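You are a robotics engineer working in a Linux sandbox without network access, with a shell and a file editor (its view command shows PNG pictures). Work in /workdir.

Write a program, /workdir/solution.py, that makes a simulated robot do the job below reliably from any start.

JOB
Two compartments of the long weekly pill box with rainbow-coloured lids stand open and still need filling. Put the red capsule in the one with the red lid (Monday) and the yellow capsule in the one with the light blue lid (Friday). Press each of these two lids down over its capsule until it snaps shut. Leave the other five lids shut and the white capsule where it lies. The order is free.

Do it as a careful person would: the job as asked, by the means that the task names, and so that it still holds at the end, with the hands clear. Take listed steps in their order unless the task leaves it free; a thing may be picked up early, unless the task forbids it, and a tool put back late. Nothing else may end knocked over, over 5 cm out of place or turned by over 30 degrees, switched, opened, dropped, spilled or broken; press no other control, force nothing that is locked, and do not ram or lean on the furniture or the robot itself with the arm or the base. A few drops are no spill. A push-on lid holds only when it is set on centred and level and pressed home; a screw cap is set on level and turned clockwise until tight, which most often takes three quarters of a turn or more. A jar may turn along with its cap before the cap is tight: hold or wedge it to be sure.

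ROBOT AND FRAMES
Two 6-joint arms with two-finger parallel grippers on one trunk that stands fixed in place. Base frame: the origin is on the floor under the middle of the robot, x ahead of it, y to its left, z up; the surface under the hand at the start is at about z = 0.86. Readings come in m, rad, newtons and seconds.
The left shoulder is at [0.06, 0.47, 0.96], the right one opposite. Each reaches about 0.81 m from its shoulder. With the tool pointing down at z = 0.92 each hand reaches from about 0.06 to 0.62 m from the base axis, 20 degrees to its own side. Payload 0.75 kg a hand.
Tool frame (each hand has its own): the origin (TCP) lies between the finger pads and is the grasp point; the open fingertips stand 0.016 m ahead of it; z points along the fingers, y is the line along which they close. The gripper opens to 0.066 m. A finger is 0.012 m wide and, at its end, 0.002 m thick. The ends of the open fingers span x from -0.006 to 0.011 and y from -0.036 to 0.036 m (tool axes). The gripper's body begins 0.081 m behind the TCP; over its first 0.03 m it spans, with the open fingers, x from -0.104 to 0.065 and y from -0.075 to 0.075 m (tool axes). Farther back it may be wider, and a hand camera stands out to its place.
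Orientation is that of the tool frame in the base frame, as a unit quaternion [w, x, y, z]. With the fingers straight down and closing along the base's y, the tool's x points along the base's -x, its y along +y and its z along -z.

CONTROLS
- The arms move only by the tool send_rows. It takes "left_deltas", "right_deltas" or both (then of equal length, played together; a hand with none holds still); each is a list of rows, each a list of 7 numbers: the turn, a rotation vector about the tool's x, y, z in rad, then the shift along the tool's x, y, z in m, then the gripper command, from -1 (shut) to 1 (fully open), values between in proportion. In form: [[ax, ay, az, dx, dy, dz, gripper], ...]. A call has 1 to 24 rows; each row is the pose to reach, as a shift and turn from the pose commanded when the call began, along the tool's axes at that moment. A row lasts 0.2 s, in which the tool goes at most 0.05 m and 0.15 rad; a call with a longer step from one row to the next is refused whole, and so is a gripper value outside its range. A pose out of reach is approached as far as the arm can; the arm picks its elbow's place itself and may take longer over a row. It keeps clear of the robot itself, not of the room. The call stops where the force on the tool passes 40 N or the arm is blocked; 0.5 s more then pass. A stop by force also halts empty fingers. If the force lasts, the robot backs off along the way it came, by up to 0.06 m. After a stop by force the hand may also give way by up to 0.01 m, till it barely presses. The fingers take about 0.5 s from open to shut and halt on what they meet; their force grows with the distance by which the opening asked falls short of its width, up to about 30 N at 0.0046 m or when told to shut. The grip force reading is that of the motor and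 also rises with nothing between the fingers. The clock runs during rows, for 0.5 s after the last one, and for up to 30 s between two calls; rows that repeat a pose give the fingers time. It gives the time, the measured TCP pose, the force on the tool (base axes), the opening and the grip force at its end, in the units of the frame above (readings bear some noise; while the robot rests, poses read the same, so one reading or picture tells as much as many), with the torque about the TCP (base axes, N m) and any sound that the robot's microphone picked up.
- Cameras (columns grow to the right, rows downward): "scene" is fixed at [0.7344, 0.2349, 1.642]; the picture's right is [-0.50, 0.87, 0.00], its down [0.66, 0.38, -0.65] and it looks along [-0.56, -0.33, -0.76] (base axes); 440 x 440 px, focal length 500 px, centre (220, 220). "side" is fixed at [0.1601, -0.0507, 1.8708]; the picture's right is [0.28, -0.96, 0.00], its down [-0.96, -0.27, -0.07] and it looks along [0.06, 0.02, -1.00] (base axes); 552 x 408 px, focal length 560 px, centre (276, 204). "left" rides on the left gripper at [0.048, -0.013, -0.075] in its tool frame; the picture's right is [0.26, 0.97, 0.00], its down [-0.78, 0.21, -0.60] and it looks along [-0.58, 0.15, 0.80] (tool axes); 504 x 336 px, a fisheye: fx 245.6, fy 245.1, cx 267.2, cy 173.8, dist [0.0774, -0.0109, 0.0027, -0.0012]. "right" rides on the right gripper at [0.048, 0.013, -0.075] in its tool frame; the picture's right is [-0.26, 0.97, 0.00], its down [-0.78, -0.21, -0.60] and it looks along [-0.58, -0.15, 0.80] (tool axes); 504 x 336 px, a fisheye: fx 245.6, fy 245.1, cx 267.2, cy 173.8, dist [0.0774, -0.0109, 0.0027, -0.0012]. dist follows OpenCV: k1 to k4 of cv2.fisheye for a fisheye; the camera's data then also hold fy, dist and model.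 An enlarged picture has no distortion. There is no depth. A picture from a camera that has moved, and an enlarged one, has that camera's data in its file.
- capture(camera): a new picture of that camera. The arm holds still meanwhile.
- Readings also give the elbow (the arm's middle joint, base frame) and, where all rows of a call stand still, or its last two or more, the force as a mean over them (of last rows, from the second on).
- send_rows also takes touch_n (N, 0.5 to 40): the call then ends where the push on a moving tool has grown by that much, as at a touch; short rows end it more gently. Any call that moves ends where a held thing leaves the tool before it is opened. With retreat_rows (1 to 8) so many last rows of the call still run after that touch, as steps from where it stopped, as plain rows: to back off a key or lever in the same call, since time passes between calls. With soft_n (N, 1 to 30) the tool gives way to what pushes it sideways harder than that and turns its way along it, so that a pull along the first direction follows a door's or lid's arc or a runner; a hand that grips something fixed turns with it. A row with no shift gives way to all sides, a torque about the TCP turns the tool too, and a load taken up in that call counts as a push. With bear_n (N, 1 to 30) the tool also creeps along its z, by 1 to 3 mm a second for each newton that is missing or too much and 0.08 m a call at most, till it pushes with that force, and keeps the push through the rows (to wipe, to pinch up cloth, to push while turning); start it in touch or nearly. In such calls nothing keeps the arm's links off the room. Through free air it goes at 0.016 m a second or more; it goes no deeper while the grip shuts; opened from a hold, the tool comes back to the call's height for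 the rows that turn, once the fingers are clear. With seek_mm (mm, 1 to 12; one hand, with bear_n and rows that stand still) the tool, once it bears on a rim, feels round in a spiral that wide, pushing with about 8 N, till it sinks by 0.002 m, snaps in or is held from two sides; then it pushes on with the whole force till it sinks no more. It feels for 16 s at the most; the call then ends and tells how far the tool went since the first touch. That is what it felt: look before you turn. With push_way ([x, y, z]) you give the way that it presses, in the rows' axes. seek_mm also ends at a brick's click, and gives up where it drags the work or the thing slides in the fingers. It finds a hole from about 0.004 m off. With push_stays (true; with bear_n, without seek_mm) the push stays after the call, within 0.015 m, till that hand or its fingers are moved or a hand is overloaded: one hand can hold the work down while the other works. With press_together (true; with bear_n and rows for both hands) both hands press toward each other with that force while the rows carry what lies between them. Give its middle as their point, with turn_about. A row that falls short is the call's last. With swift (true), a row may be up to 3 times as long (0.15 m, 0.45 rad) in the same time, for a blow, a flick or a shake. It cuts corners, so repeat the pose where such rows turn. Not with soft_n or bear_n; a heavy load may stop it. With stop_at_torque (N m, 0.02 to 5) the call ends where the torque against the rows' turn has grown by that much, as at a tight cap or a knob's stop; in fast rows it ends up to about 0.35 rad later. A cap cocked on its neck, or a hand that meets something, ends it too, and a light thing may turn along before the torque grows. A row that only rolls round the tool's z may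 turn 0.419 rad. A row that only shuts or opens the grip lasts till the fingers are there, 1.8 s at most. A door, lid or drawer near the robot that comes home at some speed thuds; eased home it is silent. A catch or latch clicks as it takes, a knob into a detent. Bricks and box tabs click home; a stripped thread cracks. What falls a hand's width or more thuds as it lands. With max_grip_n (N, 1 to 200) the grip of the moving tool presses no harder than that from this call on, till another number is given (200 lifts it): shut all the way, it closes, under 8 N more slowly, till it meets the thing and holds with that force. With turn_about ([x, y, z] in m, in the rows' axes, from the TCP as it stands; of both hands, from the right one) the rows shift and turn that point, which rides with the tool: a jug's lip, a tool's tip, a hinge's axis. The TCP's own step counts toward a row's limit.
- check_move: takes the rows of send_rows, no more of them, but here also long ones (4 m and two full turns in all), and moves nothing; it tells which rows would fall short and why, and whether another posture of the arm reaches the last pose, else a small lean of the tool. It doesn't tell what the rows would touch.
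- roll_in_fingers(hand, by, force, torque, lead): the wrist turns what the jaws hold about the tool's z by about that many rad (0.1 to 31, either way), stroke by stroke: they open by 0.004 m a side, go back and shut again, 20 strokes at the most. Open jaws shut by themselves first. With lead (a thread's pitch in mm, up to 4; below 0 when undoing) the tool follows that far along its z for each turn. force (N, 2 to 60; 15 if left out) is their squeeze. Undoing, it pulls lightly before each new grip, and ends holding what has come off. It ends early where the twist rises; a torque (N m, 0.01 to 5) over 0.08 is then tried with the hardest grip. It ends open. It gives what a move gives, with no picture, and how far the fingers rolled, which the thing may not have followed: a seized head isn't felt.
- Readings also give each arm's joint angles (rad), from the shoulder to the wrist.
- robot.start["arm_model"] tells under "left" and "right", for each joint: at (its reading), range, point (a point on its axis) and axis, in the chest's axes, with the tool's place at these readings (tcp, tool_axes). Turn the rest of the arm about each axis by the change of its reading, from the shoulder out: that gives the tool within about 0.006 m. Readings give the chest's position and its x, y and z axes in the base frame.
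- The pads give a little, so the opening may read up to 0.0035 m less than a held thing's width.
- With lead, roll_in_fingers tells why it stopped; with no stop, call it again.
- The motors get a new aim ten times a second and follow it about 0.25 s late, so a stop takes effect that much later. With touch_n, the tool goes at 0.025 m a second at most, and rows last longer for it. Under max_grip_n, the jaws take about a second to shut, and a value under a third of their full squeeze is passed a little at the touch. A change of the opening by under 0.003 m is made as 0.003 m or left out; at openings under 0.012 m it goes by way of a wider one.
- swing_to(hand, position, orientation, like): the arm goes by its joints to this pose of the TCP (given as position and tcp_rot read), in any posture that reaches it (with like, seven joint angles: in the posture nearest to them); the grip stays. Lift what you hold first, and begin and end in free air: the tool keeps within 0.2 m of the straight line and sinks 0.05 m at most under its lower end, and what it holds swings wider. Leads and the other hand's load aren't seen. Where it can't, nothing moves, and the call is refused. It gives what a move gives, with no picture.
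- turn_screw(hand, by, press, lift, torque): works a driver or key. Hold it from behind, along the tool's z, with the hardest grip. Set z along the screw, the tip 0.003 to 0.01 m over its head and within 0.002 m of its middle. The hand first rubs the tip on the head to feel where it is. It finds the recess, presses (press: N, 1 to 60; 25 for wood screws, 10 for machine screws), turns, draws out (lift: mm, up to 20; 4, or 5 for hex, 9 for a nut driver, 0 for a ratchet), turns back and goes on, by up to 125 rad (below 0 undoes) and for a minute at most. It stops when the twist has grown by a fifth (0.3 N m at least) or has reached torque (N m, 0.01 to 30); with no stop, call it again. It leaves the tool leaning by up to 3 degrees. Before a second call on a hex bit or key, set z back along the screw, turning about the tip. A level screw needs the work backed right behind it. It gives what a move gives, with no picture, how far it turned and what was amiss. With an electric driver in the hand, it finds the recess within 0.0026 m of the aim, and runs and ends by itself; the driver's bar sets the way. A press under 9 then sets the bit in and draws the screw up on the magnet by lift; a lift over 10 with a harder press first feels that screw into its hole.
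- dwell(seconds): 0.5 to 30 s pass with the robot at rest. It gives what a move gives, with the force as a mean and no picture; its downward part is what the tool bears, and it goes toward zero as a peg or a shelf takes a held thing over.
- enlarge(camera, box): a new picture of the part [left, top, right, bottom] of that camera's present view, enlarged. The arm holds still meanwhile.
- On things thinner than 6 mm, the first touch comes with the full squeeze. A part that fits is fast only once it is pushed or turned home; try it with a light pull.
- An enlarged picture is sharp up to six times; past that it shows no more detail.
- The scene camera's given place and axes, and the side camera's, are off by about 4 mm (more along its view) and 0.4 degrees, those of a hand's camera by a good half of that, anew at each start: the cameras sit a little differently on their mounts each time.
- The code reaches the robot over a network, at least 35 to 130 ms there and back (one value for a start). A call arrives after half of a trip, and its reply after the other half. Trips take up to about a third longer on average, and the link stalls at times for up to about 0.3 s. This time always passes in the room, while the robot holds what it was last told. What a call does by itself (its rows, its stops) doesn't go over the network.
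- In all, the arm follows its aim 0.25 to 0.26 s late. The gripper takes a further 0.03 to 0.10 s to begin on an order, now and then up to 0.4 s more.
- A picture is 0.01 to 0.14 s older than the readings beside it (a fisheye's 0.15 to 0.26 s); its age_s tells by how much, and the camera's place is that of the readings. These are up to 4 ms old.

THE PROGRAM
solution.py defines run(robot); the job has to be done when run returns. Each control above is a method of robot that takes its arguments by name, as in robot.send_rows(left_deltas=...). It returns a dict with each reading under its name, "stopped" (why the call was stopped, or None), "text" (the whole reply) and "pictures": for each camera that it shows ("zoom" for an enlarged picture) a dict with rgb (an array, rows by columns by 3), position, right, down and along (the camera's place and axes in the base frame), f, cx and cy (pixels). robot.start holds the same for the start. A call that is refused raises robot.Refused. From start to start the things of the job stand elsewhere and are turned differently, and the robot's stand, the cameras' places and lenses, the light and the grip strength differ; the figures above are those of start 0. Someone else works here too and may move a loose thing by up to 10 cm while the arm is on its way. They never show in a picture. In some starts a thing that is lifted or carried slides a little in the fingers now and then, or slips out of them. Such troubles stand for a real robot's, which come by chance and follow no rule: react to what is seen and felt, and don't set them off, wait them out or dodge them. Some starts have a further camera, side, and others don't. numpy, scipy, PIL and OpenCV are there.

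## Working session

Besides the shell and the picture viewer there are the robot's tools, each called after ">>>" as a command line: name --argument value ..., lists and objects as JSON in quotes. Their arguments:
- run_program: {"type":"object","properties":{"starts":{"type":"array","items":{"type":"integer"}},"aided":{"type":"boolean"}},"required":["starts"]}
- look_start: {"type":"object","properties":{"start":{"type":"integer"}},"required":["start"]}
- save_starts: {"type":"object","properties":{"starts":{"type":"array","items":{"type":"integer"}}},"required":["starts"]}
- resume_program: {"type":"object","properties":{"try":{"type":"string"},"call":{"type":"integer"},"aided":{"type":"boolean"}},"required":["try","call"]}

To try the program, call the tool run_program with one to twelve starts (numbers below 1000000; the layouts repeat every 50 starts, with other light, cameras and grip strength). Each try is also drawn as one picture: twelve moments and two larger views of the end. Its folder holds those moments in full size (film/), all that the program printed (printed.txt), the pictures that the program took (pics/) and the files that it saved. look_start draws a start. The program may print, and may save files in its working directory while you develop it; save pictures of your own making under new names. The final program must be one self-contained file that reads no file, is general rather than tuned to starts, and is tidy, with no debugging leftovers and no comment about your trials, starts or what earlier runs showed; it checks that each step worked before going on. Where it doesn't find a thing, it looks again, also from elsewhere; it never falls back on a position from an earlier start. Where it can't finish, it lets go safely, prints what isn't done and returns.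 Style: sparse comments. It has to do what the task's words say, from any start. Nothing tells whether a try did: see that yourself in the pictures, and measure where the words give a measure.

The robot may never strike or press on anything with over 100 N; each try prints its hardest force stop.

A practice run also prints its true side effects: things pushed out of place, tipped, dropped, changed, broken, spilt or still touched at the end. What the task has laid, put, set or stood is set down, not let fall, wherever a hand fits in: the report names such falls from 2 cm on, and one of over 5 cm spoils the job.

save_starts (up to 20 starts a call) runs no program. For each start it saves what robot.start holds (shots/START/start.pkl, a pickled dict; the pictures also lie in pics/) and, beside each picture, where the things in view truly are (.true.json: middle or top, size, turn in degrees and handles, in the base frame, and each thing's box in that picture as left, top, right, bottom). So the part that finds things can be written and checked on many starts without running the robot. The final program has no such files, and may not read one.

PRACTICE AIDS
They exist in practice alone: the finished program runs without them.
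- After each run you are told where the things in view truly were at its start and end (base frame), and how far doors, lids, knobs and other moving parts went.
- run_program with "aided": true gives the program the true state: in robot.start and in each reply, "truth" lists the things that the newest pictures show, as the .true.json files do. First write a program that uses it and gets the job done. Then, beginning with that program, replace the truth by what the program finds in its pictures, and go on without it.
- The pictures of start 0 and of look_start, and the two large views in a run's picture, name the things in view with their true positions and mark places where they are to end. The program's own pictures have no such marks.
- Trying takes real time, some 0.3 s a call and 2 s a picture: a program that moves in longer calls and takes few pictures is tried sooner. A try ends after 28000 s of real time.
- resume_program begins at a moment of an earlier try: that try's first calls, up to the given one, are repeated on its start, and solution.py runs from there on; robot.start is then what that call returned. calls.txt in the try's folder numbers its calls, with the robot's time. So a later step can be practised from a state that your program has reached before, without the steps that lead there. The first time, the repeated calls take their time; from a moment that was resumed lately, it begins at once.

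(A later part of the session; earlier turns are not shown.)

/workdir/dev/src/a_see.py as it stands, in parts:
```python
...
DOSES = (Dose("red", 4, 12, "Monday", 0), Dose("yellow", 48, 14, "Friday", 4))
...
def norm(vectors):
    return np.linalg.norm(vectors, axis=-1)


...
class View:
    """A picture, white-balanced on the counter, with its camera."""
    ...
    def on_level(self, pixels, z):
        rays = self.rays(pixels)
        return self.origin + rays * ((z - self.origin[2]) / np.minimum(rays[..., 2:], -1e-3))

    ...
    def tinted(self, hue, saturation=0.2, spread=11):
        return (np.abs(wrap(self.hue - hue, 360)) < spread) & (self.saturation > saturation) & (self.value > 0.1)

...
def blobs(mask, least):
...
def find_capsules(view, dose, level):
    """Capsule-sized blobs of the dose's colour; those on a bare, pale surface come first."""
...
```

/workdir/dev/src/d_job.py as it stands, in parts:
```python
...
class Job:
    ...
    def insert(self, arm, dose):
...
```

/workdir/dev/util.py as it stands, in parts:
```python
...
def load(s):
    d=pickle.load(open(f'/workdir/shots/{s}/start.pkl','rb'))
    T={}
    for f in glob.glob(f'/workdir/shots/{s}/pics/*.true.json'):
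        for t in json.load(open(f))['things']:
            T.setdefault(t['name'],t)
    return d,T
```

```bash
cd /workdir/dev && cat src/b_arm.py src/c_plan.py
```

```text
# ---------------------------------------------------------------- moving

JOINTS = [0, 1, 3, 4, 5, 6]
WRIST_TO_TIP = TIP + [0, 0, 0.2]
LONGEST_REACH = 0.595
STIFFNESS = np.array([60, 300, 400, 15, 55, 15])  # N m/rad
GRIP_FORCE = 10


def pointing_down(angles):
    """Tool axes for (yaw, roll, pitch); roll tilts the closing line and pitch turns about it."""
    return Rotation.from_euler("ZXY", angles).as_matrix() * [-1, 1, -1]


class Arm:
    """One arm, steered by its fingertips. It learns how far its joints trail and aims beyond."""

    def __init__(self, robot, name):
        self.robot, self.name, self.side = robot, name, 1 if name == "left" else -1
        model, chest = robot.start["arm_model"][name], np.array(robot.start["chest position"])
        self.zero, self.limits, self.pivots, self.spins = (
            np.array(model[key])[JOINTS] for key in ("at", "range", "point", "axis"))
        self.pivots += chest
        self.spins /= norm(self.spins)[:, None]
        self.shoulder = self.pivots[1]
        self.zero_axes = Rotation.from_matrix(np.transpose(model["tool_axes"])).as_matrix()
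        self.zero_tip = model["tcp"] + chest + self.zero_axes @ TIP
        self.read(robot.start)
        self.aim, self.opening = self.joints, FULL_OPENING
        self.way = np.zeros(6)
        self.lag = np.tile([0.0, 1.0], (6, 1))  # each joint's bias and its share of the usual dead band
        self.doubt = np.tile(np.diag([0.008, 0.25]) ** 2, (6, 1, 1))
        self.skew = np.eye(3)
        self.mount = self.view = None
        self.clicks = 0

    def read(self, reply):
        self.axes = Rotation.from_quat(np.roll(reply[f"{self.name}_tcp_rot"], -1)).as_matrix()
        self.tip = reply[f"{self.name}_position"] + self.axes @ TIP
        self.joints = self.inverse(self.tip, self.axes, np.array(reply[f"{self.name}_joint angles"])[JOINTS])
        self.width = reply[f"{self.name}_grip_width"]

    def forward(self, joints):
        spin, shift, lines = np.eye(3), np.zeros(3), []
        for axis, pivot, angle in zip(self.spins, self.pivots, joints - self.zero):
            lines.append((spin @ axis, spin @ pivot + shift))
            step = turn(axis * angle)
            spin, shift = spin @ step, shift + spin @ (pivot - step @ pivot)
        tip = spin @ self.zero_tip + shift
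        axes, pivots = np.swapaxes(lines, 0, 1)
        return tip, spin @ self.zero_axes, np.vstack([np.cross(axes, tip - pivots).T, axes.T])

    def inverse(self, tip, axes, joints):
        for _ in range(40):
            here, now, jacobian = self.forward(joints)
            miss = np.r_[tip - here, turn_vector(axes @ now.T)]
            if norm(miss) < 1e-5:
                break
            step = np.linalg.solve(jacobian.T @ jacobian + 1e-6 * np.eye(6), jacobian.T @ miss)
            joints = joints + step / max(1, np.abs(step).max() / 0.3)
        return joints

    def posture(self, tip, axes, like=None):
        """Elbow-up joint angles for a pose, or None if it is out of range."""
        if like is None:
            swing = wrap(heading(tip - axes @ WRIST_TO_TIP - self.shoulder) - heading(self.pivots[4] - self.shoulder))
            twist = wrap(heading(axes[:, 1]) - heading(self.zero_axes[:, 1]) - swing)
            like = self.zero + np.array([swing, 0, 0, 0, 0, twist]) * self.spins[:, 2]
        joints = wrap(self.inverse(tip, axes, like))
        within = np.all((joints > self.limits[:, 0] + 0.02) & (joints < self.limits[:, 1] - 0.02))
        return joints if within and norm(self.forward(joints)[0] - tip) < 0.001 else None

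    def band(self, tip):
        return np.array([0.0035, 0.004 + 0.036 * norm((tip - self.shoulder)[:2]), 0.01, 0.005, 0.005, 0.005])

    def learn(self):
        basis = np.column_stack([np.ones(6), self.way * self.band(self.tip)])
        surprise = self.aim - self.joints - np.sum(basis * self.lag, axis=1)
        spread = np.einsum("jab,jb->ja", self.doubt, basis)
        gain = spread / (np.sum(spread * basis, axis=1) + 0.0015 ** 2)[:, None]
        self.lag += gain * surprise[:, None]
        self.lag[:, 1] = np.clip(self.lag[:, 1], 0.2, 2)
        self.doubt -= gain[:, :, None] * spread[:, None]

    def play(self, aims):
        """Send joint aims as rows; the robot takes them relative to its last commanded pose."""
        grip = 2 * self.opening / FULL_OPENING - 1
        for first in range(0, len(aims), 24):
            chunk = aims[first:first + 24]
            (tip, axes, _), *poses = map(self.forward, [self.aim, *chunk])
            rows = [np.r_[turn_vector(axes.T @ now), (here - now @ TIP - tip) @ axes + TIP, grip].tolist()
                    for here, now, _ in poses]
            reply = self.robot.send_rows(**{f"{self.name}_deltas": rows}, max_grip_n=GRIP_FORCE)
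            self.read(reply)
            self.aim = chunk[-1]
            self.clicks += "click" in reply["text"]
            if reply["stopped"]:
                self.aim = self.joints + self.lag[:, 0]
                self.doubt[:, 0, 0] += 0.02 ** 2
                raise Trouble(reply["stopped"])

    def follow(self, tips, axes=None, step=0.02, touching=False):
        """Take the fingertips along straight lines through tips while the hand turns to axes."""
        corners = np.vstack([self.tip, tips])
        axes = self.axes if axes is None else axes
        goal = self.posture(corners[-1], axes)
        if goal is None:
            raise Trouble(f"out of the {self.name} arm's reach")
        gone = np.r_[0, np.cumsum(norm(np.diff(corners, axis=0)) + 1e-9)]
        count = int(max(gone[-1] / step, np.abs(goal - self.joints).max() / 0.1)) + 2
        shares = np.cumsum(np.minimum(np.minimum(np.arange(count) + 0.5, np.arange(count)[::-1] + 0.3), 2))
        aims, turning = [self.aim], self.joints
        for share in shares / shares[-1]:
            tip = np.array([np.interp(share * gone[-1], gone, values) for values in corners.T])
            blend = self.joints + share * (goal - self.joints)
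            joints = self.inverse(tip, self.forward(blend)[1], blend)
            moved = np.abs(joints - turning) > 0.001
            self.way, turning = np.where(moved, np.sign(joints - turning), self.way), np.where(moved, joints, turning)
            aim = joints + self.lag[:, 0] + self.lag[:, 1] * self.way * self.band(tip)
            (here, now, _), (there, then, _) = self.forward(aims[-1]), self.forward(aim)
            parts = int(max(norm(there - here) / 0.04, norm(turn_vector(now.T @ then)) / 0.135)) + 1
            aims.extend(np.linspace(aims[-1], aim, parts + 1)[1:])
        self.doubt += np.diag([0.001 + 0.02 * gone[-1], 0.03]) ** 2
        self.play(aims[1:] + aims[-1:])
        if not touching:
            self.learn()

    def go(self, tip, axes=None, within=0.004, step=0.02):
        axes = self.axes if axes is None else axes
        for _ in range(4):
            self.follow([tip], axes, step)
            if norm(self.tip - tip) < within:
                return
        if norm(self.tip - tip) > within + 0.005:
            raise Trouble(f"the {self.name} hand is held up")

    def press(self, force, spot, axes):
        """Load each joint by its share of a downward force on spot, so that the fingertips don't wander."""
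        joints = self.inverse(at_height(spot, self.tip[2]), axes, self.joints)
        torques = -force * self.forward(joints)[2][2]
        slack = self.lag[:, 1] * self.band(self.tip) * np.tanh(torques / 0.5)
        self.play(np.linspace(self.aim, joints + self.lag[:, 0] + slack + torques / STIFFNESS, 4)[1:])

    def grip(self, opening):
        self.opening = opening
        self.play([self.aim] * 3)

    def calibrate(self, picture):
        given = View(picture)
        origin, axes = (given.origin - self.tip) @ self.axes + TIP, given.axes @ self.axes
        self.mount = camera_on_fingers(View(picture, origin, axes), self.width) or (origin, axes)

    def look(self):
        picture, axes = self.robot.capture(camera=self.name)["pictures"][self.name], self.skew @ self.axes
        self.view = View(picture, self.tip + axes @ (self.mount[0] - TIP), self.mount[1] @ axes.T)
        return self.view


# ---------------------------------------------------------------- planning

TRAVEL = COUNTER + 0.095
LOOK_OPENING, PICK_OPENING, RELEASE_OPENING = 0.055, 0.02, 0.0125
HAND_CAMERA = np.array([0.048, 0, -0.075])
WIDE_OPEN, SWING = np.radians([120, 36])
Block = namedtuple("Block", "centre yaw half top weight")
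Plan = namedtuple("Plan", "cost arm tips axes")


def backed(tips, axes, z=TRAVEL):
    """Where the fingertips are at height z when they draw back along the fingers."""
    return tips + axes[..., 2] * (z - tips[..., 2:]) / axes[..., 2:, 2]


def hand_points(opening):
    """Points that outline the fingers, the gripper's body and the camera's line of sight."""
    points = []
    for depth, share, side in product((0, 0.005, 0.011, 0.018, 0.027, 0.038, 0.052, 0.068), (0, 0.5, 1), (-1, 1)):
        x = np.interp(share, (0, 1), (-0.0015 - 0.33 * depth, 0.0083 + 0.214 * depth))
        points.append([x, side * (opening / 2 + 0.0018 + 0.393 * depth), 0.016 - depth])
    rail = grid((-0.035, 0, 0.035), (-0.075, -0.04, 0.04, 0.075), (-0.081, -0.11))
    spine = grid((-0.104, -0.07, 0.065), (-0.03, 0, 0.03), (-0.081, -0.11))
    return np.vstack([points, rail, spine, np.linspace(TIP, HAND_CAMERA, 8)]) - TIP


def block_at(box, day, x, y, top):
    return Block(box.place([np.mean(x), np.mean(y), 0], day), box.yaw, np.ptp([x, y], axis=1) / 2, COUNTER + top, 1)


def lid_blocks(box, days):
    return [block_at(box, day, (-0.014, 0.014), (y, y + 0.009), top)
            for day in days for y, top in ((0.02, 0.038), (0.029, 0.053), (0.038, 0.065))]


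def box_blocks(box, open_days, hollow=None):
    """The box and its open lids as upright blocks; hollow is a compartment to leave free."""
    blocks = [block_at(box, day, (-0.016, 0.016), (-0.026, 0.021), LID_TOP) for day in WEEK - {hollow}]
    if hollow is not None:
        blocks += [block_at(box, hollow, (-0.016, 0.016), (y, y + 0.01), RIM) for y in (-0.028, 0.018)]
        blocks += [block_at(box, hollow, (x, x + 0.01), (-0.02, 0.02), RIM) for x in (-0.024, 0.014)]
    return blocks + lid_blocks(box, open_days)


def gaps(points, block):
    flat = np.abs((points - block.centre) @ turn(block.yaw * UP)[:, :2]) - block.half
    return np.maximum(flat.max(axis=-1), points[..., 2] - block.top)


def room(box, open_days, points):
    return np.min([gaps(points, block) for block in box_blocks(box, open_days)], axis=0)


def blindness(box, tips, axes, opening, enough=0.6):
    """A cost for first poses from which the hand's camera sees few of the shut lids."""
    lids = np.concatenate([box.place(on_lid(LID_SPOTS[::3]), day) for day in FILLED_DAYS])
    sight = (lids - tips[:, :1]) @ axes[:, 0] + TIP - HAND_CAMERA
    x, y, _ = np.moveaxis(HAND_CAMERA + sight * (TIP - HAND_CAMERA)[2] / sight[..., 2:], -1, 0)
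    beside = np.abs(y) - opening / 2
    seen = (x < 0.048) & (np.abs(y) < 0.12) & ((beside < 0) | (x > 0.008 - 0.3 * beside))
    return 6 * np.maximum(1 - seen.mean(axis=1) / enough, 0) ** 2


def back_of_counter(x):
    """Tall things may stand beyond the work, so the hand had better stay in front of it."""
    return Block(np.array([max(0.5, x + 0.04) + 0.2, 0, 0]), 0, np.array([0.2, 1]), COUNTER + 0.15, 0.25)


def choices(degrees, scale, best=0):
    return [(np.radians(angle), ((angle - best) / scale) ** 2) for angle in degrees]


def attitudes(yaw, yaws, rolls, pitches):
    """Tool axes, both ways round, and costs for all mixes of the (angle, cost) choices."""
    mixes = grid(yaws, rolls, pitches)
    axes = pointing_down(mixes[..., 0] + [yaw, 0, 0])[:, None]
    return np.vstack([axes, axes * [-1, -1, 1]]), np.tile(mixes[..., 1].sum(axis=1), 2)


def best_plan(arm, tips, axes, costs, opening, blocks):
    """Of several series of poses, the least awkward one that is in reach and clear of the blocks."""
    axes = np.broadcast_to(axes, (*tips.shape, 3))
    reach = norm(tips - axes @ WRIST_TO_TIP - arm.shoulder).max(axis=1)
    costs = costs + (np.maximum(reach - 0.54, 0) / 0.022) ** 2
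    blocks = [*blocks, back_of_counter(tips[..., 0].mean(axis=0).max())]
    tips, axes, costs = (values[reach < LONGEST_REACH] for values in (tips, axes, costs))
    outline = hand_points(opening)
    points, margin = tips[:, :, None] + outline @ np.swapaxes(axes, 2, 3), 0.004 + 0.06 * norm(outline)
    for block in blocks:
        costs += block.weight * (np.maximum(margin - gaps(points, block), 0).max(axis=(1, 2)) / 0.003) ** 2
    best = Plan(np.inf, arm, None, None)
    for choice in np.argsort(costs):
        if costs[choice] > best.cost:
            break
        postures = [arm.posture(*pose) for pose in zip(tips[choice], axes[choice])]
        twists = np.array([np.nan if joints is None else joints[5] for joints in postures])
        if np.all((np.abs(twists) < 2.85) & (np.abs(twists - twists[0]) < 2)):
            cost = costs[choice] + 0.25 * abs(twists[0] - arm.joints[5])
            best = cheapest([best, Plan(cost, arm, tips[choice], axes[choice])])
    return best


def cheapest(plans):
    return min(plans, key=lambda plan: plan.cost)


def descent(points, axes):
    """For each attitude, the tips of a way that comes in along the fingers and then goes through points."""
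    tips = np.broadcast_to(points, (len(axes), len(points), 3))
    return np.hstack([backed(tips[:, :1], axes), tips])


def plan_look(arm, box):
    """A pose near the present one that shows more of the box."""
    tips = arm.tip + grid((-0.05, -0.02, 0.02, 0.05), (-0.05, -0.02, 0.02, 0.05), [0.02])[:, None]
    axes = np.broadcast_to(arm.skew @ arm.axes, (*tips.shape, 3))
    return best_plan(arm, tips, axes, 4 * blindness(box, tips, axes, arm.opening, 1), arm.opening, [])


def plan_pick(arm, box, capsule, open_days, lean=0):
    axes, costs = attitudes(capsule.yaw, choices(range(-24, 25, 12), 14), choices((-15, -8, 0, 8, 15), 11),
                            choices(range(-30, 31, 10), 23, lean))
    tips = descent(capsule.centre + np.outer([0.011, -CAPSULE_RADIUS], UP), axes)
    return best_plan(arm, tips, axes, costs, PICK_OPENING, box_blocks(box, open_days))


def plan_insert(arm, box, day, open_days):
    yaws = [(angle, 1.5 * np.cos(angle) ** 2) for angle in np.radians(range(0, 180, 15))]
    axes, costs = attitudes(box.yaw, yaws, choices(range(-20, 21, 10), 15), choices(range(-30, 31, 10), 23))
    tips = descent(box.place([[0, 0, RIM + 0.013], [0, 0, 0.012]], day), axes)
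    return best_plan(arm, tips, axes, costs + blindness(box, tips, axes, 0), 2 * CAPSULE_RADIUS,
                     box_blocks(box, open_days, day))


def plan_swing(arm, box, day, open_days, angle):
    """Poses to straddle the open lid, turn with it about its hinge till it is upright, and leave."""
    axes, costs = attitudes(box.yaw, [(0, 0)], choices(range(-30, 16, 5), 15, -15), choices(range(-20, 21, 10), 20))
    hinge, edge = box.place([HINGE, on_lid([0, LID_SIZE[1, 1]], angle)], day)
    foot, closing = hinge + 0.2 * (edge - hinge), axes[..., 1]
    grip = foot + closing * (closing @ (edge - foot))[..., None] / 2
    swings = [turn(box.axes[:, 0] * share * SWING) for share in (0, 0, 0.5, 1, 1)]
    tips = np.hstack([(grip - hinge) @ swing.T + hinge for swing in swings])
    axes = np.hstack([swing @ axes for swing in swings])
    tips[:, [0, -1]] = backed(tips[:, [0, -1]], axes[:, [0, -1]])
    return best_plan(arm, tips, axes, costs + blindness(box, tips, axes, LOOK_OPENING), 0.035,
                     lid_blocks(box, open_days - {day}))


def lid_stroke(box, day, lever=0.034):
    """The fingertips' way from behind the upright lid, ever downward, to its front end."""
    arc = np.radians(np.arange(75, 0, -10))
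    spots = [(0.041, 0.062), *zip(HINGE[1] - lever * np.cos(arc), HINGE[2] + 0.002 + 0.034 * np.sin(arc))]
    return box.place([[0, y, z] for y, z in spots], day)


def plan_press(arm, box, day, open_days):
    leans = choices(range(-20, 21, 10), 18)
    axes, costs = attitudes(box.yaw, choices((-30, 0, 30), 25), leans, leans)
    first, last = lid_stroke(box, day)[[0, -1]]
    tips = descent([last, first + 0.025 * UP, first], axes)
    return best_plan(arm, tips, axes, costs + blindness(box, tips, axes, LOOK_OPENING), 0,
                     lid_blocks(box, open_days - {day}))


def relay_spots(arms, box, open_days, views):
    """Bare places on the counter that both arms reach, best first."""
    spots = grid(np.arange(0.3, 0.47, 0.02), np.arange(-0.2, 0.21, 0.02), [ON_COUNTER])
    costs = sum((np.maximum(norm(spots + WRIST_TO_TIP - arm.shoulder) - 0.55, 0) / 0.04) ** 2 for arm in arms)
    costs += (np.maximum(0.06 - room(box, open_days, spots), 0) / 0.012) ** 2
    costs += (np.mean([clutter(view, spots) for view in views], axis=0) / 0.04) ** 2
    return spots[np.argsort(costs)]
```

```bash
cd /workdir/dev && cat src/d_job.py
```

```text
# ---------------------------------------------------------------- the job

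RELAY_COST = 3
HELD_WIDTHS = (0.004, 0.009)
PICK_LEANS = (0, 20, -20)
PRESS_FORCES = range(8, 37, 4)
LEANING_BACK = np.radians(106)
FIRM_SUPPORT = 70
SEARCH_PLACES = ((0.27, 0.33), (0.42, 0.33), (0.42, 0.16), (0.27, 0.08))


class Job:
    def __init__(self, robot):
        self.robot = robot
        self.arms = [Arm(robot, name) for name in ("left", "right")]
        for arm in self.arms:
            arm.calibrate(robot.start["pictures"][arm.name])
        self.cameras = [name for name in ("side", "scene") if name in robot.start["pictures"]]
        self.box, self.views, self.taken = None, [], set()
        self.misses = {dose: [] for dose in DOSES}
        self.open_days = {dose.day for dose in DOSES}
        self.lids = dict.fromkeys(self.open_days, WIDE_OPEN)
        self.presses = dict.fromkeys(self.open_days, 0)

    def other(self, arm):
        return self.arms[arm is self.arms[0]]

    def carrier(self):
        least, most = HELD_WIDTHS
        return next((arm for arm in self.arms if arm.opening == 0 and least < arm.width <= most), None)

    def check_hold(self, arm):
        if arm is None or arm is not self.carrier():
            raise Trouble("the capsule slipped out")
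        return arm

    def rise(self, arm):
        if arm.tip[2] < TRAVEL - 0.01:
            arm.follow([backed(arm.tip, arm.axes)], step=0.015)

    def park(self, arm):
        home = np.array([0.25, 0.48 * arm.side, 1.08])
        if norm(arm.tip - home) > 0.04:
            self.rise(arm)
            arm.follow([home], pointing_down([0, 0, 0]), step=0.035)

    def travel(self, plan, opening):
        arm = plan.arm
        if plan.tips is None:
            raise Trouble("no arm reaches there")
        self.park(self.other(arm))
        self.rise(arm)
        arm.opening = opening
        arm.go(plan.tips[0], arm.skew.T @ plan.axes[0], within=0.006, step=0.028)

    # Finding things

    def outlooks(self):
        """Views by camera: first from the fixed cameras, then from the hands above the counter."""
        for arm in self.arms:
            self.park(arm)
        yield {camera: View(self.robot.capture(camera=camera)["pictures"][camera]) for camera in self.cameras}
        for arm in self.arms:
            if arm is not self.carrier():
                self.park(self.other(arm))
                arm.opening = FULL_OPENING
                for x, y in SEARCH_PLACES:
                    arm.follow([[x, y * arm.side, 1.06]], pointing_down([0, 0, 0]), step=0.035)
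                    yield {arm.name: arm.look()}

    def close_up(self, camera, view, point, size):
        shape = np.array(view.value.shape[::-1])
        half = np.clip(size * view.pixels_per_metre(point), shape[0] / 6, shape[1] - 2) / 2
        middle = np.clip(view.project(point), half, shape - half)
        box = np.r_[middle - half, middle + half].astype(int).tolist()
        return View(self.robot.enlarge(camera=camera, box=box)["pictures"]["zoom"])

    def survey_box(self):
        for views in self.outlooks():
            boxes = [box for box in map(find_box, views.values()) if box]
            if boxes:
                self.box, self.views = max(boxes, key=lambda box: box.support), list(views.values())
                return
        raise Trouble("the pill box is not to be seen")

    def survey_capsule(self, dose):
        def trust(capsule):
            return capsule.quality * 0.6 ** sum(norm(capsule.centre - miss) < 0.02 for miss in self.misses[dose])

        found, lids = [], WEEK - self.open_days if dose in self.taken else ()
        for views in self.outlooks():
            for camera, view in views.items():
                box = find_box(view, self.box, 0.001 if camera in self.cameras else 0.07) or self.box
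                for rough in loose_capsules(view, dose, box, lids):
                    closer = find_capsules(self.close_up(camera, view, rough.centre, 0.06), dose, rough.centre[2])
                    found += [capsule for capsule in closer if norm(capsule.centre - rough.centre) < 0.015]
            if any(trust(capsule) > 0.7 for capsule in found):
                break
        return max((capsule for capsule in found if capsule.quality > 0.2), key=trust, default=None)

    def spot(self, arm, dose, expected, within):
        for capsule in find_capsules(arm.look(), dose, expected.centre[2]):
            if norm(capsule.centre - expected.centre) < (within if capsule.quality > 0.3 else min(within, 0.035)):
                return capsule
        self.misses[dose].append(expected.centre)
        raise Trouble(f"the {dose.colour} capsule is not where it was seen")

    def see_box(self, arm, day, least=FIRM_SUPPORT):
        """Measure the box from the hand, and by its level the hand's true tilt. Gives how far off it was."""
        box = find_box(arm.look(), self.box, 0.07 if np.allclose(arm.skew, np.eye(3)) else 0.01)
        if box is None or box.support < least:
            return None
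        level = turn(np.cross(box.axes[:, 2], UP))
        arm.skew = level @ arm.skew
        arm.view.origin, arm.view.axes = level @ (arm.view.origin - arm.tip) + arm.tip, arm.view.axes @ level.T
        before, self.box = self.box, Box(level @ (box.origin - arm.tip) + arm.tip, level @ box.axes)
        ends = [[0, -0.06, 0], [0, 0.06, 0]]
        return norm(self.box.place(ends, day) - before.place(ends, day)).max()

    def hover(self, planner, arms, day, opening, *details):
        """Go to a plan's first pose and plan anew from there, till the box is where the plan has it."""
        for _ in range(4):
            plan = cheapest(planner(arm, self.box, day, self.open_days, *details) for arm in arms)
            self.travel(plan, opening)
            off = self.see_box(plan.arm, day)
            if off is None:
                self.travel(plan_look(plan.arm, self.box), opening)
                off = self.see_box(plan.arm, day, least=0)
            if off is None:
                self.survey_box()
            elif off < 0.02:
                again = planner(plan.arm, self.box, day, self.open_days, *details)
                if again.tips is not None:
                    return again
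        raise Trouble("the hand can't get a steady look at the box")

    def confirm_box(self, arm, day):
        if (self.see_box(arm, day) or 0) > 0.012:
            raise Trouble("the box has moved")

    # Capsules

    def touch_down(self, arm, capsule):
        """Feel for the surface on both sides of the capsule, and give the capsule at that level."""
        for depth in np.arange(0.002, 0.016, 0.003):
            target = capsule.centre - (CAPSULE_RADIUS + depth) * UP
            arm.follow([target], step=0.005, touching=True)
            if arm.tip[2] > target[2] + 0.0028:
                break
        level = arm.tip[2] + np.min(hand_points(PICK_OPENING) @ arm.axes[2])
        return capsule._replace(centre=at_height(capsule.centre, level + CAPSULE_RADIUS))

    def pick(self, arm, dose, capsule):
        lean = PICK_LEANS[len(self.misses[dose]) % len(PICK_LEANS)]
        for _ in range(4):
            self.travel(plan_pick(arm, self.box, capsule, self.open_days, lean), LOOK_OPENING)
            if room(self.box, self.open_days, capsule.centre) < 0.035:
                self.see_box(arm, dose.day)
            before, capsule = capsule, self.spot(arm, dose, capsule, 0.14)
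            if norm(capsule.centre - before.centre) < 0.025 and abs(wrap(capsule.yaw - before.yaw, np.pi)) < 0.17:
                break
        arm.opening = PICK_OPENING
        for height in (0.036, 0.011):
            arm.go(backed(capsule.centre + 0.011 * UP, arm.axes, capsule.centre[2] + height), within=0.002, step=0.015)
            capsule = self.spot(arm, dose, capsule, 0.015)
        for shift in range(3):
            if shift:
                arm.follow([arm.tip + 0.01 * UP, capsule.centre + 0.007 * UP], step=0.005)
            capsule = self.spot(arm, dose, self.touch_down(arm, capsule), 0.02)
            if norm((capsule.centre - arm.tip)[:2]) < 0.0035:
                break
        self.taken.add(dose)
        arm.grip(0)
        for _ in range(2):
            if arm.width > HELD_WIDTHS[1]:  # the fingertips drag on the surface
                arm.follow([arm.tip + 0.0007 * UP], touching=True)
        if self.carrier() is not arm:
            self.misses[dose].append(capsule.centre)
            arm.grip(PICK_OPENING)
            raise Trouble(f"the fingers missed the {dose.colour} capsule")
        self.rise(arm)

    def lay_down(self, arm):
        """Lay the held capsule on the counter where both arms can take it."""
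        options = []
        for spot in relay_spots(self.arms, self.box, self.open_days, self.views)[:4]:
            for each in self.arms:
                capsule = Capsule(spot, heading(spot - each.shoulder), 1)
                give, take = (plan_pick(hand, self.box, capsule, self.open_days) for hand in (arm, self.other(arm)))
                options.append((give.cost + take.cost, give))
        plan = min(options, key=lambda option: option[0])[1]
        self.travel(plan, 0)
        arm.go(plan.tips[1], step=0.015)
        self.check_hold(arm)
        arm.follow([plan.tips[2] + 0.001 * UP], step=0.004, touching=True)
        arm.grip(PICK_OPENING)
        laid = Capsule(arm.tip + CAPSULE_RADIUS * UP, heading(arm.axes[:, 0]), 1)
        self.rise(arm)
        return laid

    def let_go(self):
        if self.carrier():
            self.lay_down(self.carrier())

    def insert(self, arm, dose):
        plan = self.hover(plan_insert, [arm], dose.day, 0)
        self.check_hold(arm)
        self.travel(plan, 0)
        arm.go(plan.tips[1], within=0.002, step=0.012)
        self.confirm_box(arm, dose.day)
        self.check_hold(arm)
        above, inside = self.box.place([[0, 0, RIM + 0.006], [0, 0, 0.012]], dose.day)
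        arm.go(above, within=0.0015, step=0.005)
        arm.follow([inside], step=0.005, touching=True)
        if arm.tip[2] > self.box.origin[2] + RIM - 0.003:
            raise Trouble("the capsule doesn't go in")
        arm.grip(RELEASE_OPENING)
        arm.follow([above, backed(above, arm.axes)], step=0.012)

    def filled(self, dose):
        """Look into the compartment, from two sides if need be."""
        for planner in (plan_insert, plan_press):
            arm = self.hover(planner, self.arms, dose.day, LOOK_OPENING).arm
            if lies_in(arm.view, self.box, dose):
                return True
        return False

    def fill(self, dose):
        if not self.carrier():
            self.survey_box()
            if dose in self.taken and self.filled(dose):
                return
        costs = {arm: plan_insert(arm, self.box, dose.day, self.open_days).cost for arm in self.arms}
        limit = min(costs.values()) + RELAY_COST
        if not self.carrier():
            capsule = self.survey_capsule(dose)
            if capsule is None:
                raise Trouble(f"the {dose.colour} capsule is not to be seen")
            picks = {arm: plan_pick(arm, self.box, capsule, self.open_days).cost for arm in self.arms}
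            self.pick(min(self.arms, key=lambda arm: picks[arm] + min(costs[arm], limit)), dose, capsule)
        arm = self.check_hold(self.carrier())
        if costs[arm] > limit:
            laid = self.lay_down(arm)
            self.pick(self.other(arm), dose, self.spot(arm, dose, laid, 0.06))
            arm = self.check_hold(self.other(arm))
        self.insert(arm, dose)
        arm.grip(LOOK_OPENING)
        if not (self.see_box(arm, dose.day) is not None and lies_in(arm.view, self.box, dose) or self.filled(dose)):
            raise Trouble(f"the {dose.colour} capsule is not in its compartment")

    # Lids

    def swing_lid(self, day, angle):
        """The box is too light to push against, so the lid is turned upright between the fingers."""
        plan = self.hover(plan_swing, self.arms, day, LOOK_OPENING, angle)
        arm, lid = plan.arm, self.box.axes @ (on_lid([0, LID_SIZE[1, 1]], angle) - HINGE)
        span = 0.8 * abs(plan.axes[1][:, 1] @ lid) + 0.003
        self.travel(plan, span + 0.02)
        arm.go(plan.tips[1], within=0.002, step=0.012)
        before = self.box.place(HINGE, day)
        self.confirm_box(arm, day)
        tips = plan.tips + self.box.place(HINGE, day) - before
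        arm.go(tips[1], within=0.002, step=0.005)
        arm.grip(span)
        self.lids[day] = angle - SWING
        arm.follow(tips[2:4], arm.skew.T @ plan.axes[3], step=0.001, touching=True)
        arm.grip(span + 0.02)
        self.rise(arm)

    def press_lid(self, plan, day):
        """Stroke the lid down with shut fingers, then press harder and harder till it clicks."""
        arm, clicks, inward = plan.arm, plan.arm.clicks, self.box.axes[:, 1]
        stroke = lid_stroke(self.box, day, 0.031 if self.presses[day] % 2 else 0.034)
        self.travel(plan, 0)
        arm.follow(plan.tips[2:3])
        arm.go(stroke[0], within=0.003, step=0.012)
        self.presses[day] += 1
        try:
            arm.follow(stroke[1:], step=0.006, touching=True)
            arm.follow([stroke[-1] - 0.004 * UP], step=0.003, touching=True)
            spot, axes = arm.tip, arm.axes
            for force in PRESS_FORCES:
                tipping, sinking = (spot - arm.tip) @ inward > 0.003, spot[2] - arm.tip[2] > 0.007
                if arm.clicks > clicks or tipping or sinking:
                    break
                arm.press(force, spot, axes)
            self.rise(arm)
        finally:
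            if arm.clicks > clicks:
                self.open_days.discard(day)

    def shut(self, dose):
        day = dose.day
        for _ in range(5):
            if day not in self.open_days or self.presses[day] >= 4:
                break
            if self.lids[day] > LEANING_BACK:
                self.swing_lid(day, self.lids[day])
            plan = self.hover(plan_press, self.arms, day, LOOK_OPENING)
            angle = lid_angle(plan.arm.view, self.box, day)
            if angle is not None:
                self.lids[day] = min(angle, WIDE_OPEN)
            if self.lids[day] <= LEANING_BACK:
                self.press_lid(plan, day)

    def attempt(self, tries, step, *details):
        for _ in range(tries):
            try:
                step(*details)
                return True
            except (Trouble, self.robot.Refused) as trouble:
                print(f"Setback: {trouble}.")
        return False


def run(robot):
    job, filled = Job(robot), set()
    for dose in DOSES:
        if job.attempt(8, job.fill, dose):
            filled.add(dose)
            job.attempt(4, job.shut, dose)
        elif not job.attempt(3, job.let_go):
            break
    for arm in job.arms:
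        job.attempt(3, job.park, arm)
    for dose in DOSES:
        if dose not in filled:
            print(f"Not done: the {dose.colour} capsule is not in {dose.name}'s compartment, and its lid is open.")
        elif dose.day in job.open_days:
            print(f"Not done: {dose.name}'s lid has not clicked shut.")
        else:
            print(f"{dose.name}: the {dose.colour} capsule is in and the lid has clicked shut.")
```

```bash
cd /workdir/dev && cat tr.sh; cat t_spot.py; cat lm.py; cat ../runs/021_start82339/printed.txt; ./tr.sh 021_start82339 55 100
```

```text
#!/bin/bash
# tr.sh RUN [from-call] [to-call]: compact trace
f=$(ls -d /workdir/runs/$1* | head -1)/trace.txt
awk -v a=${2:-0} -v b=${3:-99999} '/^#[0-9]/{n=substr($1,2)+0} n>=a&&n<=b' $f | sed -E 's/ F \[[^]]*\]//; s/ +/ /g; s/\[ /[/g; s/ t[0-9]+\.[0-9] / /' | cut -c1-150
import sys,pickle; sys.path.insert(0,'src')
from a_see import *
from PIL import Image
ims=[]
for a in sys.argv[1:]:
    run,n,k=a.split(':'); e=[e for e in pickle.load(open(f'../runs/{run}/log.pkl','rb')) if e['n']==int(n)][0]
    v=View(e['pic'],e['origin'],e['axes']); dose=DOSES[int(k)]
    m=v.tinted(dose.hue,0.4,13); c=v.tinted(dose.hue,0.5,12)
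    o=e['pic']['rgb'].copy(); o[m]=(0,0,255); o[c]=(0,255,0)
    ims.append(np.hstack([e['pic']['rgb'],o])); print(a,find_capsules(v,dose,ON_COUNTER))
Image.fromarray(np.vstack(ims)).save('m.png')
import sys,pickle,glob
from PIL import Image, ImageDraw
def log(run): return pickle.load(open(glob.glob(f'/workdir/runs/{run}*')[0]+'/log.pkl','rb'))
def sheet(ims,cols=4,w=420,out='/workdir/dev/m.png'):
    ims=[(t,i.resize((w,int(i.height*w/i.width)),Image.LANCZOS)) for t,i in ims]
    h=max(i.height for t,i in ims); im=Image.new('RGB',(w*cols,h*((len(ims)+cols-1)//cols)))
    for k,(t,i) in enumerate(ims):
        ImageDraw.Draw(i).text((3,i.height-14),str(t),fill=(0,255,255)); im.paste(i,(w*(k%cols),h*(k//cols)))
    im.save(out)
if __name__=='__main__':
    L=log(sys.argv[1]); ns=list(map(int,sys.argv[2:]))
    sheet([(e['n'],Image.fromarray(e['pic']['rgb'][:240,40:480])) for e in L if not ns or e['n'] in ns],4,380)
Setback: the yellow capsule is not where it was seen.
#55 press 8 tip [446. -127.7 891.2] clicks 0
#56 press 12 tip [445.3 -128.3 891. ] clicks 0
#57 press 16 tip [444.9 -128.3 890.7] clicks 0
#58 press 20 tip [444.5 -128.8 890.3] clicks 0
#59 press 24 tip [443.9 -129.3 889.5] clicks 0
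#60 press 28 tip [443.5 -130. 888.3] clicks 1
#61 r to [428.7 -144. 955. ] err [-0.9 -1.4 -3.5] w 0.0
== done press_lid 
#63 r to [250. -480. 1080.] err [-1.3 2.3 0.3] w 0.0
 box support 161
 box support 157
== box [358.7 -128.2 860. ] 169.4
 box support 161
 #67 f560 [503.4 -109.9] q0.94
 #67 f560 [512.1 -90.9] q0.67
 #68 f2486 [503.8 -109.9] q0.87
 box support 158
 #68 f567 [499.8 -110.5] q1.00
 #68 f567 [506.7 -123.1] q0.68
 #69 f3372 [500.1 -110.9] q0.92
== survey yellow (array([500.1, -110.9, 863.7]), 84, 0.92)
#70 r to [466.4 -126.4 955. ] err [-2.3 2. -8.3] w 0.0549
#71 r to [466.4 -126.4 955. ] err [0.7 0.5 1.5] w 0.0549
 plan 10.8 [60. -15. -20.]
 box support None
#72 box [358.7 -128.2 860. ] 169.4 off None skew [-3.9 -0. 0. ]
#73 spot [502.9 -107.9 863.7] rel [6.9 -0.1 100.9] 78 q 0.90
#74 r to [492.3 -114.5 899.7] err [0.8 1.8 -0.1] w 0.0248
#75 r to [492.3 -114.5 899.7] err [-0. -0.1 0.7] w 0.0189
#76 spot [503.2 -106.9 863.7] rel [3.4 3. 38.8] 77 q 0.86
#77 r to [503.2 -106.9 874.7] err [-0.8 -0.6 -0.6] w 0.0189
#78 spot [502.8 -106. 863.7] rel [2.5 2.9 9.8] 80 q 0.58
#79 r to [502.8 -106. 858. ] err [1.7 -0.9 10.6] w 0.0189
#80 spot [499. -108.2 867.4] rel [3.7 4.2 -1.4] 80 q 0.42
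#81 r to [499. -108.2 874.4] err [0.8 0.4 -0.7] w 0.0189
#82 r to [499. -108.2 861.7] err [-0. 0.9 7.3] w 0.0189
 !spot: Trouble the yellow capsule is not where it was seen
 !pick: Trouble the yellow capsule is not where it was seen
Setback: the yellow capsule is not where it was seen.
#84 r to [460.8 -130. 955. ] err [0.7 1.3 2.1] w 0.0189
#85 r to [250. -480. 1080.] err [-2.1 3.5 0.3] w 0.0189
 box support 161
 box support 156
== box [358.7 -128.2 860. ] 169.4
 box support 161
 #89 f560 [499. -109.1] q0.94
 #89 f560 [507.9 -90.1] q0.69
 #90 f2486 [499.2 -109.1] q0.87
 box support 160
 #90 f567 [495.3 -110. ] q0.97
 #90 f567 [502.4 -122.6] q0.65
 #91 f3418 [495.6 -110.2] q0.89
#92 l to [270. 330. 1060.] err [1.4 -4.3 2.7] w 0.066
 box support None
#94 l to [420. 330. 1060.] err [-0.6 -1.8 -3.6] w 0.066
 box support None
 #96 f284 [467.7 -59.1] q0.89
== survey yellow (array([467.7, -59.1, 863.7]), 75, 0.89)
#97 l to [250. 480. 1080.] err [1.3 2.9 1.2] w 0.066
#98 r to [427. -92.4 955. ] err [0.4 -2.2 -10.5] w 0.0549
#99 r to [427. -92.4 955. ] err [-0.9 1.5 1. ] w 0.0549
 plan 8.3 [63. -15. -30.]
#100 spot [499.2 -109.7 863.7] rel [45.4 -50.4 98.1] 78 q 0.86
```

```bash
cd /workdir/dev && python3 t_spot.py 021_start82339:78:1 021_start82339:80:1 021_start82339:83:1; ./tr.sh 021_start82339 100 125
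```

```text
021_start82339:78:1 [Capsule(centre=array([ 0.50279337, -0.10595659,  0.8637    ]), yaw=np.float64(1.4020666354888007), quality=np.float64(0.5798031804201941))]
021_start82339:80:1 [Capsule(centre=array([ 0.50214997, -0.1056825 ,  0.8637    ]), yaw=np.float64(1.3877395114986968), quality=np.float64(0.3972266191094379))]
021_start82339:83:1 []
#100 spot [499.2 -109.7 863.7] rel [45.4 -50.4 98.1] 78 q 0.86
#101 r to [463.9 -121.4 955. ] err [0.2 0.9 1.5] w 0.0549
 plan 10.6 [54. -15. -20.]
 box support None
#102 box [358.7 -128.2 860. ] 169.4 off None skew [-3.9 -0. 0. ]
#103 spot [496.9 -107.3 863.7] rel [9.7 2. 98.8] 78 q 0.91
#104 r to [485.9 -112.8 899.7] err [2.5 -0.3 0.9] w 0.0225
#105 r to [485.9 -112.8 899.7] err [-1.2 1. -1. ] w 0.0195
#106 spot [497.4 -106.4 863.7] rel [3.1 0.3 37.5] 77 q 0.85
#107 r to [497.4 -106.4 874.7] err [-0.7 -1.5 -2. ] w 0.0195
#108 r to [497.4 -106.4 874.7] err [0. 0.2 -0.9] w 0.0195
#109 spot [498.3 -105.9 863.7] rel [3.2 1.5 9.5] 76 q 0.64
#110 r to [498.3 -105.9 858. ] err [-0.5 1.6 10.1] w 0.0194
#111 spot [493.1 -109.6 867.3] rel [6.8 0.8 -2.2] 66 q 0.35
#112 r to [493.1 -109.6 874.3] err [0.9 0.2 -0.6] w 0.0195
#113 r to [493.1 -109.6 861.6] err [0.8 0.4 6.9] w 0.0192
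#114 spot [490.9 -110.7 867.5] rel [3. 1.6 -0.7] 52 q 0.19
#115 grip 0 w 0.0073 f 8.8
#116 r to [453.8 -128.7 955. ] err [-0.9 0.8 2.1] w 0.0073
== done pick 
#117 r to [329.2 -122.7 955. ] err [-0.5 0.1 0.5] w 0.0073
 plan 0.4 [79. 0. 0.]
 box support 161
#118 box [352.5 -124.8 862. ] 166.8 off 10.3 skew [-3.3 -0.1 0. ]
#119 r to [323.2 -118. 955. ] err [0.3 -0.7 0.9] w 0.0073
 plan 0.3 [77. 0. 0.]
#120 r to [323.2 -118. 897. ] err [1.1 0.8 -0.1] w 0.0073
 box support 107
#121 box [352.4 -124.8 861.6] 166.4 off 0.6 skew [-3.1 0. 0. ]
#122 r to [323.3 -117.8 889.6] err [0.4 0. 0.4] w 0.0073
#123 r to [323.3 -117.8 873.6] err [-1.1 -1.1 -0. ] w 0.0073
#124 grip 0.0125 w 0.0123 f 0.0
#125 r to [323.3 -121.8 955. ] err [-0.6 -0.6 -2.8] w 0.0123
== done insert 
```

View /workdir/dev/m.png

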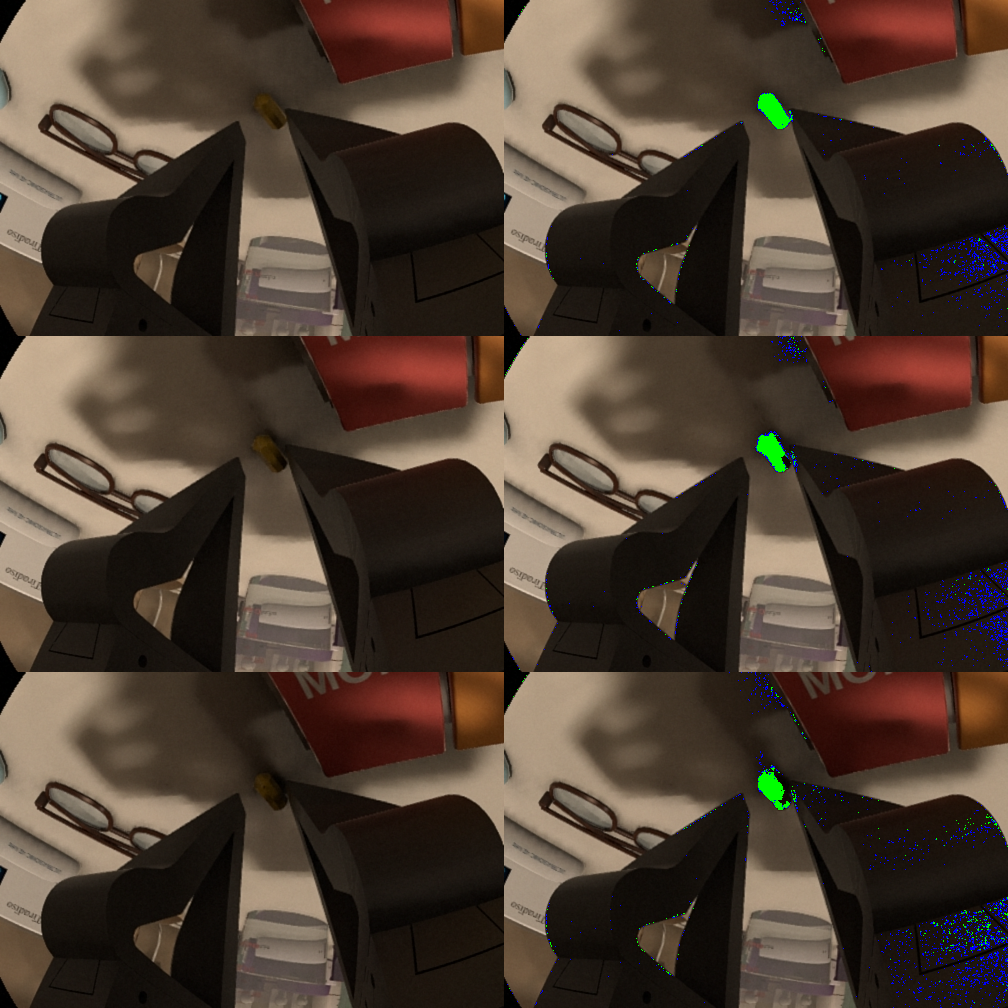

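```bash
cd /workdir/dev && cat b_spot.py; cat mkset.py; cat > t_tmp.py <<'E'
import sys,pickle; sys.path.insert(0,'src')
from a_see import *
L=pickle.load(open('../runs/021_start82339/log.pkl','rb'))
for n in (78,80,83,109,111,114):
    e=[e for e in L if e['n']==n][0]
    for blur in (0,0.7,1.0):
        pic=dict(e['pic'])
        if blur: pic['rgb']=cv2.GaussianBlur(pic['rgb'].astype(np.float32),None,blur)
        v=View(pic,e['origin'],e['axes']); dose=DOSES[1]
        mask=v.tinted(dose.hue,0.4,15); core=v.tinted(dose.hue,0.5,14)
        for px in blobs(cv2.morphologyEx(mask.astype(np.uint8), cv2.MORPH_CLOSE, np.ones((3, 3))),200):
            if norm(px.mean(0)-[270,115])<30:
                c,r=px.astype(int).T
                hull=cv2.convexHull(px.astype(np.float32)); sp=v.on_level(hull[:,0].astype(float),0.8675)
                print(n,blur,len(px),round(cv2.contourArea(hull)),round(core[r,c].mean(),2),np.round(cv2.minAreaRect((sp[:,:2]*1000).astype(np.float32))[1],1),np.round(np.percentile(v.value[r,c],[10,50,90]),2),[(np.round(c.centre*1000,1).tolist(),round(np.degrees(c.yaw)),round(c.quality,2)) for c in find_capsules(v,dose,0.8675)])
E
python3 t_tmp.py
```

```text
import sys,pickle; sys.path.insert(0,'src')
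from a_see import *
from multiprocessing import Pool
S,B=pickle.load(open('set.pkl','rb'))
VAR={'asis':(1,1,1),'x1.3':(1.3,1.3,1.3),'x1.6':(1.6,1.6,1.6),'x0.6':(.6,.6,.6),'warm':(1.1,1,.85),'cool':(.9,1,1.15),'green':(.93,1.07,.95),'pink':(1.07,.93,1.03)}
def vary(pic,g): return dict(pic,rgb=np.clip(pic['rgb']*np.array(g),0,255).astype(np.uint8))
def one(e):
    out=[]
    for g in VAR.values():
        v=View(vary(e['pic'],g),e['origin'],e['axes'])
        cs=[c for c in find_capsules(v,DOSES[e['dose']],e['at'][2]) if norm(c.centre-e['at'])<0.02]
        out.append((norm(cs[0].centre-e['at'])*1e3*e['ok'],cs[0].quality,abs(np.degrees(wrap(cs[0].yaw-e['yaw'],np.pi))) if e['ok'] else 0) if cs else (np.nan,0,0))
    return out
if __name__=='__main__':
    cv2.setNumThreads(1)
    R=np.array(Pool().map(one,S,8))
    for k,name in enumerate(VAR):
        r=R[:,k]; miss=np.isnan(r[:,0])
        print(name,'miss',[int((miss&np.array([e['dose']==d for e in S])).sum()) for d in (0,1)],'q<.3',int((r[~miss,1]<.3).sum()),'err>1.5',int((r[~miss,0]>1.5).sum()),'yaw>10',int((r[~miss,2]>10).sum()),*[f"{e['run']}:{e['n']}:{e['dose']}" for e,m in zip(S,miss) if m][:5])
import glob,os,re,pickle,numpy as np
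def vec(s): return np.array(s.replace(',',' ').split(),float)/1000
S=[];B=[]
for d in sorted(glob.glob('/workdir/runs/01[1-9]*')+glob.glob('/workdir/runs/0[2-9]*')):
    if not os.path.exists(d+'/log.pkl') or not os.path.exists(d+'/trace.txt'): continue
    L={e['n']:e for e in pickle.load(open(d+'/log.pkl','rb'))}
    k=0;last=None;n=0
    for l in open(d+'/trace.txt'):
        m=re.match(r'#(\d+)',l)
        if m: n=int(m[1])
        m=re.match(r'== survey (\w+) \(array\(\[(.*?)\]',l)
        if m: k=int(m[1]=='yellow'); last=vec(m[2])
        m=re.match(r'#(\d+) spot \[(.*?)\] rel \[.*?\] (\S+)',l)
        if m and int(m[1]) in L:
            last=vec(m[2]); S.append(dict(L[int(m[1])],run=os.path.basename(d),dose=k,at=last,yaw=np.radians(float(m[3])),ok=True))
        if '!spot' in l and n+1 in L: S.append(dict(L[n+1],run=os.path.basename(d),dose=k,at=last,yaw=None,ok=False))
        m=re.match(r'#(\d+) box \[(.*?)\] (\S+) off (\S+)',l)
        if m and int(m[1]) in L: B.append(dict(L[int(m[1])],run=os.path.basename(d),at=vec(m[2]),yaw=np.radians(float(m[3])),off=m[4]))
pickle.dump((S,B),open('set.pkl','wb')); print(len(S),len(B))
78 0 757 797 0.89 [20.3 11.6] [0.17 0.26 0.32] [([499.7, -108.3, 867.5], 81, np.float64(0.61))]
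78 0.7 755 793 0.89 [20.2 11.6] [0.18 0.27 0.32] [([499.7, -108.4, 867.5], 81, np.float64(0.61))]
78 1.0 759 782 0.86 [20.2 11.4] [0.19 0.27 0.32] [([499.8, -108.5, 867.5], 81, np.float64(0.61))]
80 0 884 1102 0.76 [23.2 12.6] [0.13 0.23 0.31] [([498.9, -108.3, 867.5], 80, np.float64(0.42))]
80 0.7 859 1062 0.8 [21.1 12.8] [0.13 0.23 0.31] [([498.9, -108.7, 867.5], 77, np.float64(0.41))]
80 1.0 852 1046 0.81 [20.9 12.8] [0.13 0.24 0.31] [([498.9, -108.7, 867.5], 77, np.float64(0.41))]
83 0 822 1136 0.8 [29.6 11.4] [0.12 0.19 0.29] []
83 0.7 761 911 0.89 [24.8 11. ] [0.12 0.2  0.29] [([494.6, -109.5, 867.5], 66, np.float64(0.36))]
83 1.0 814 1103 0.86 [23. 13.] [0.12 0.19 0.29] [([493.8, -108.6, 867.5], 73, np.float64(0.31))]
109 0 758 744 0.93 [20.6 10.3] [0.2  0.25 0.29] [([495.0, -107.9, 867.5], 77, np.float64(0.66))]
109 0.7 757 738 0.93 [20.4 10.3] [0.2  0.25 0.29] [([495.0, -107.9, 867.5], 77, np.float64(0.67))]
109 1.0 762 740 0.91 [20.4 10.3] [0.2  0.25 0.29] [([495.0, -107.8, 867.5], 77, np.float64(0.66))]
111 0 960 1116 0.83 [23.6 13.3] [0.12 0.22 0.29] [([492.8, -109.7, 867.5], 66, np.float64(0.35))]
111 0.7 944 1010 0.88 [23.  12.2] [0.12 0.23 0.3 ] [([493.2, -109.2, 867.5], 66, np.float64(0.47))]
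111 1.0 982 1062 0.86 [23.8 12.8] [0.12 0.22 0.3 ] [([493.0, -109.2, 867.5], 64, np.float64(0.46))]
114 0 989 1386 0.7 [27.9 14.8] [0.12 0.19 0.28] [([490.9, -110.7, 867.5], 52, np.float64(0.19))]
114 0.7 743 766 0.92 [22.6 10.8] [0.13 0.23 0.29] [([494.4, -108.8, 867.5], 73, np.float64(0.16))]
114 1.0 729 741 0.93 [21.9 10.5] [0.14 0.23 0.29] [([494.6, -108.7, 867.5], 75, np.float64(0.17))]
```

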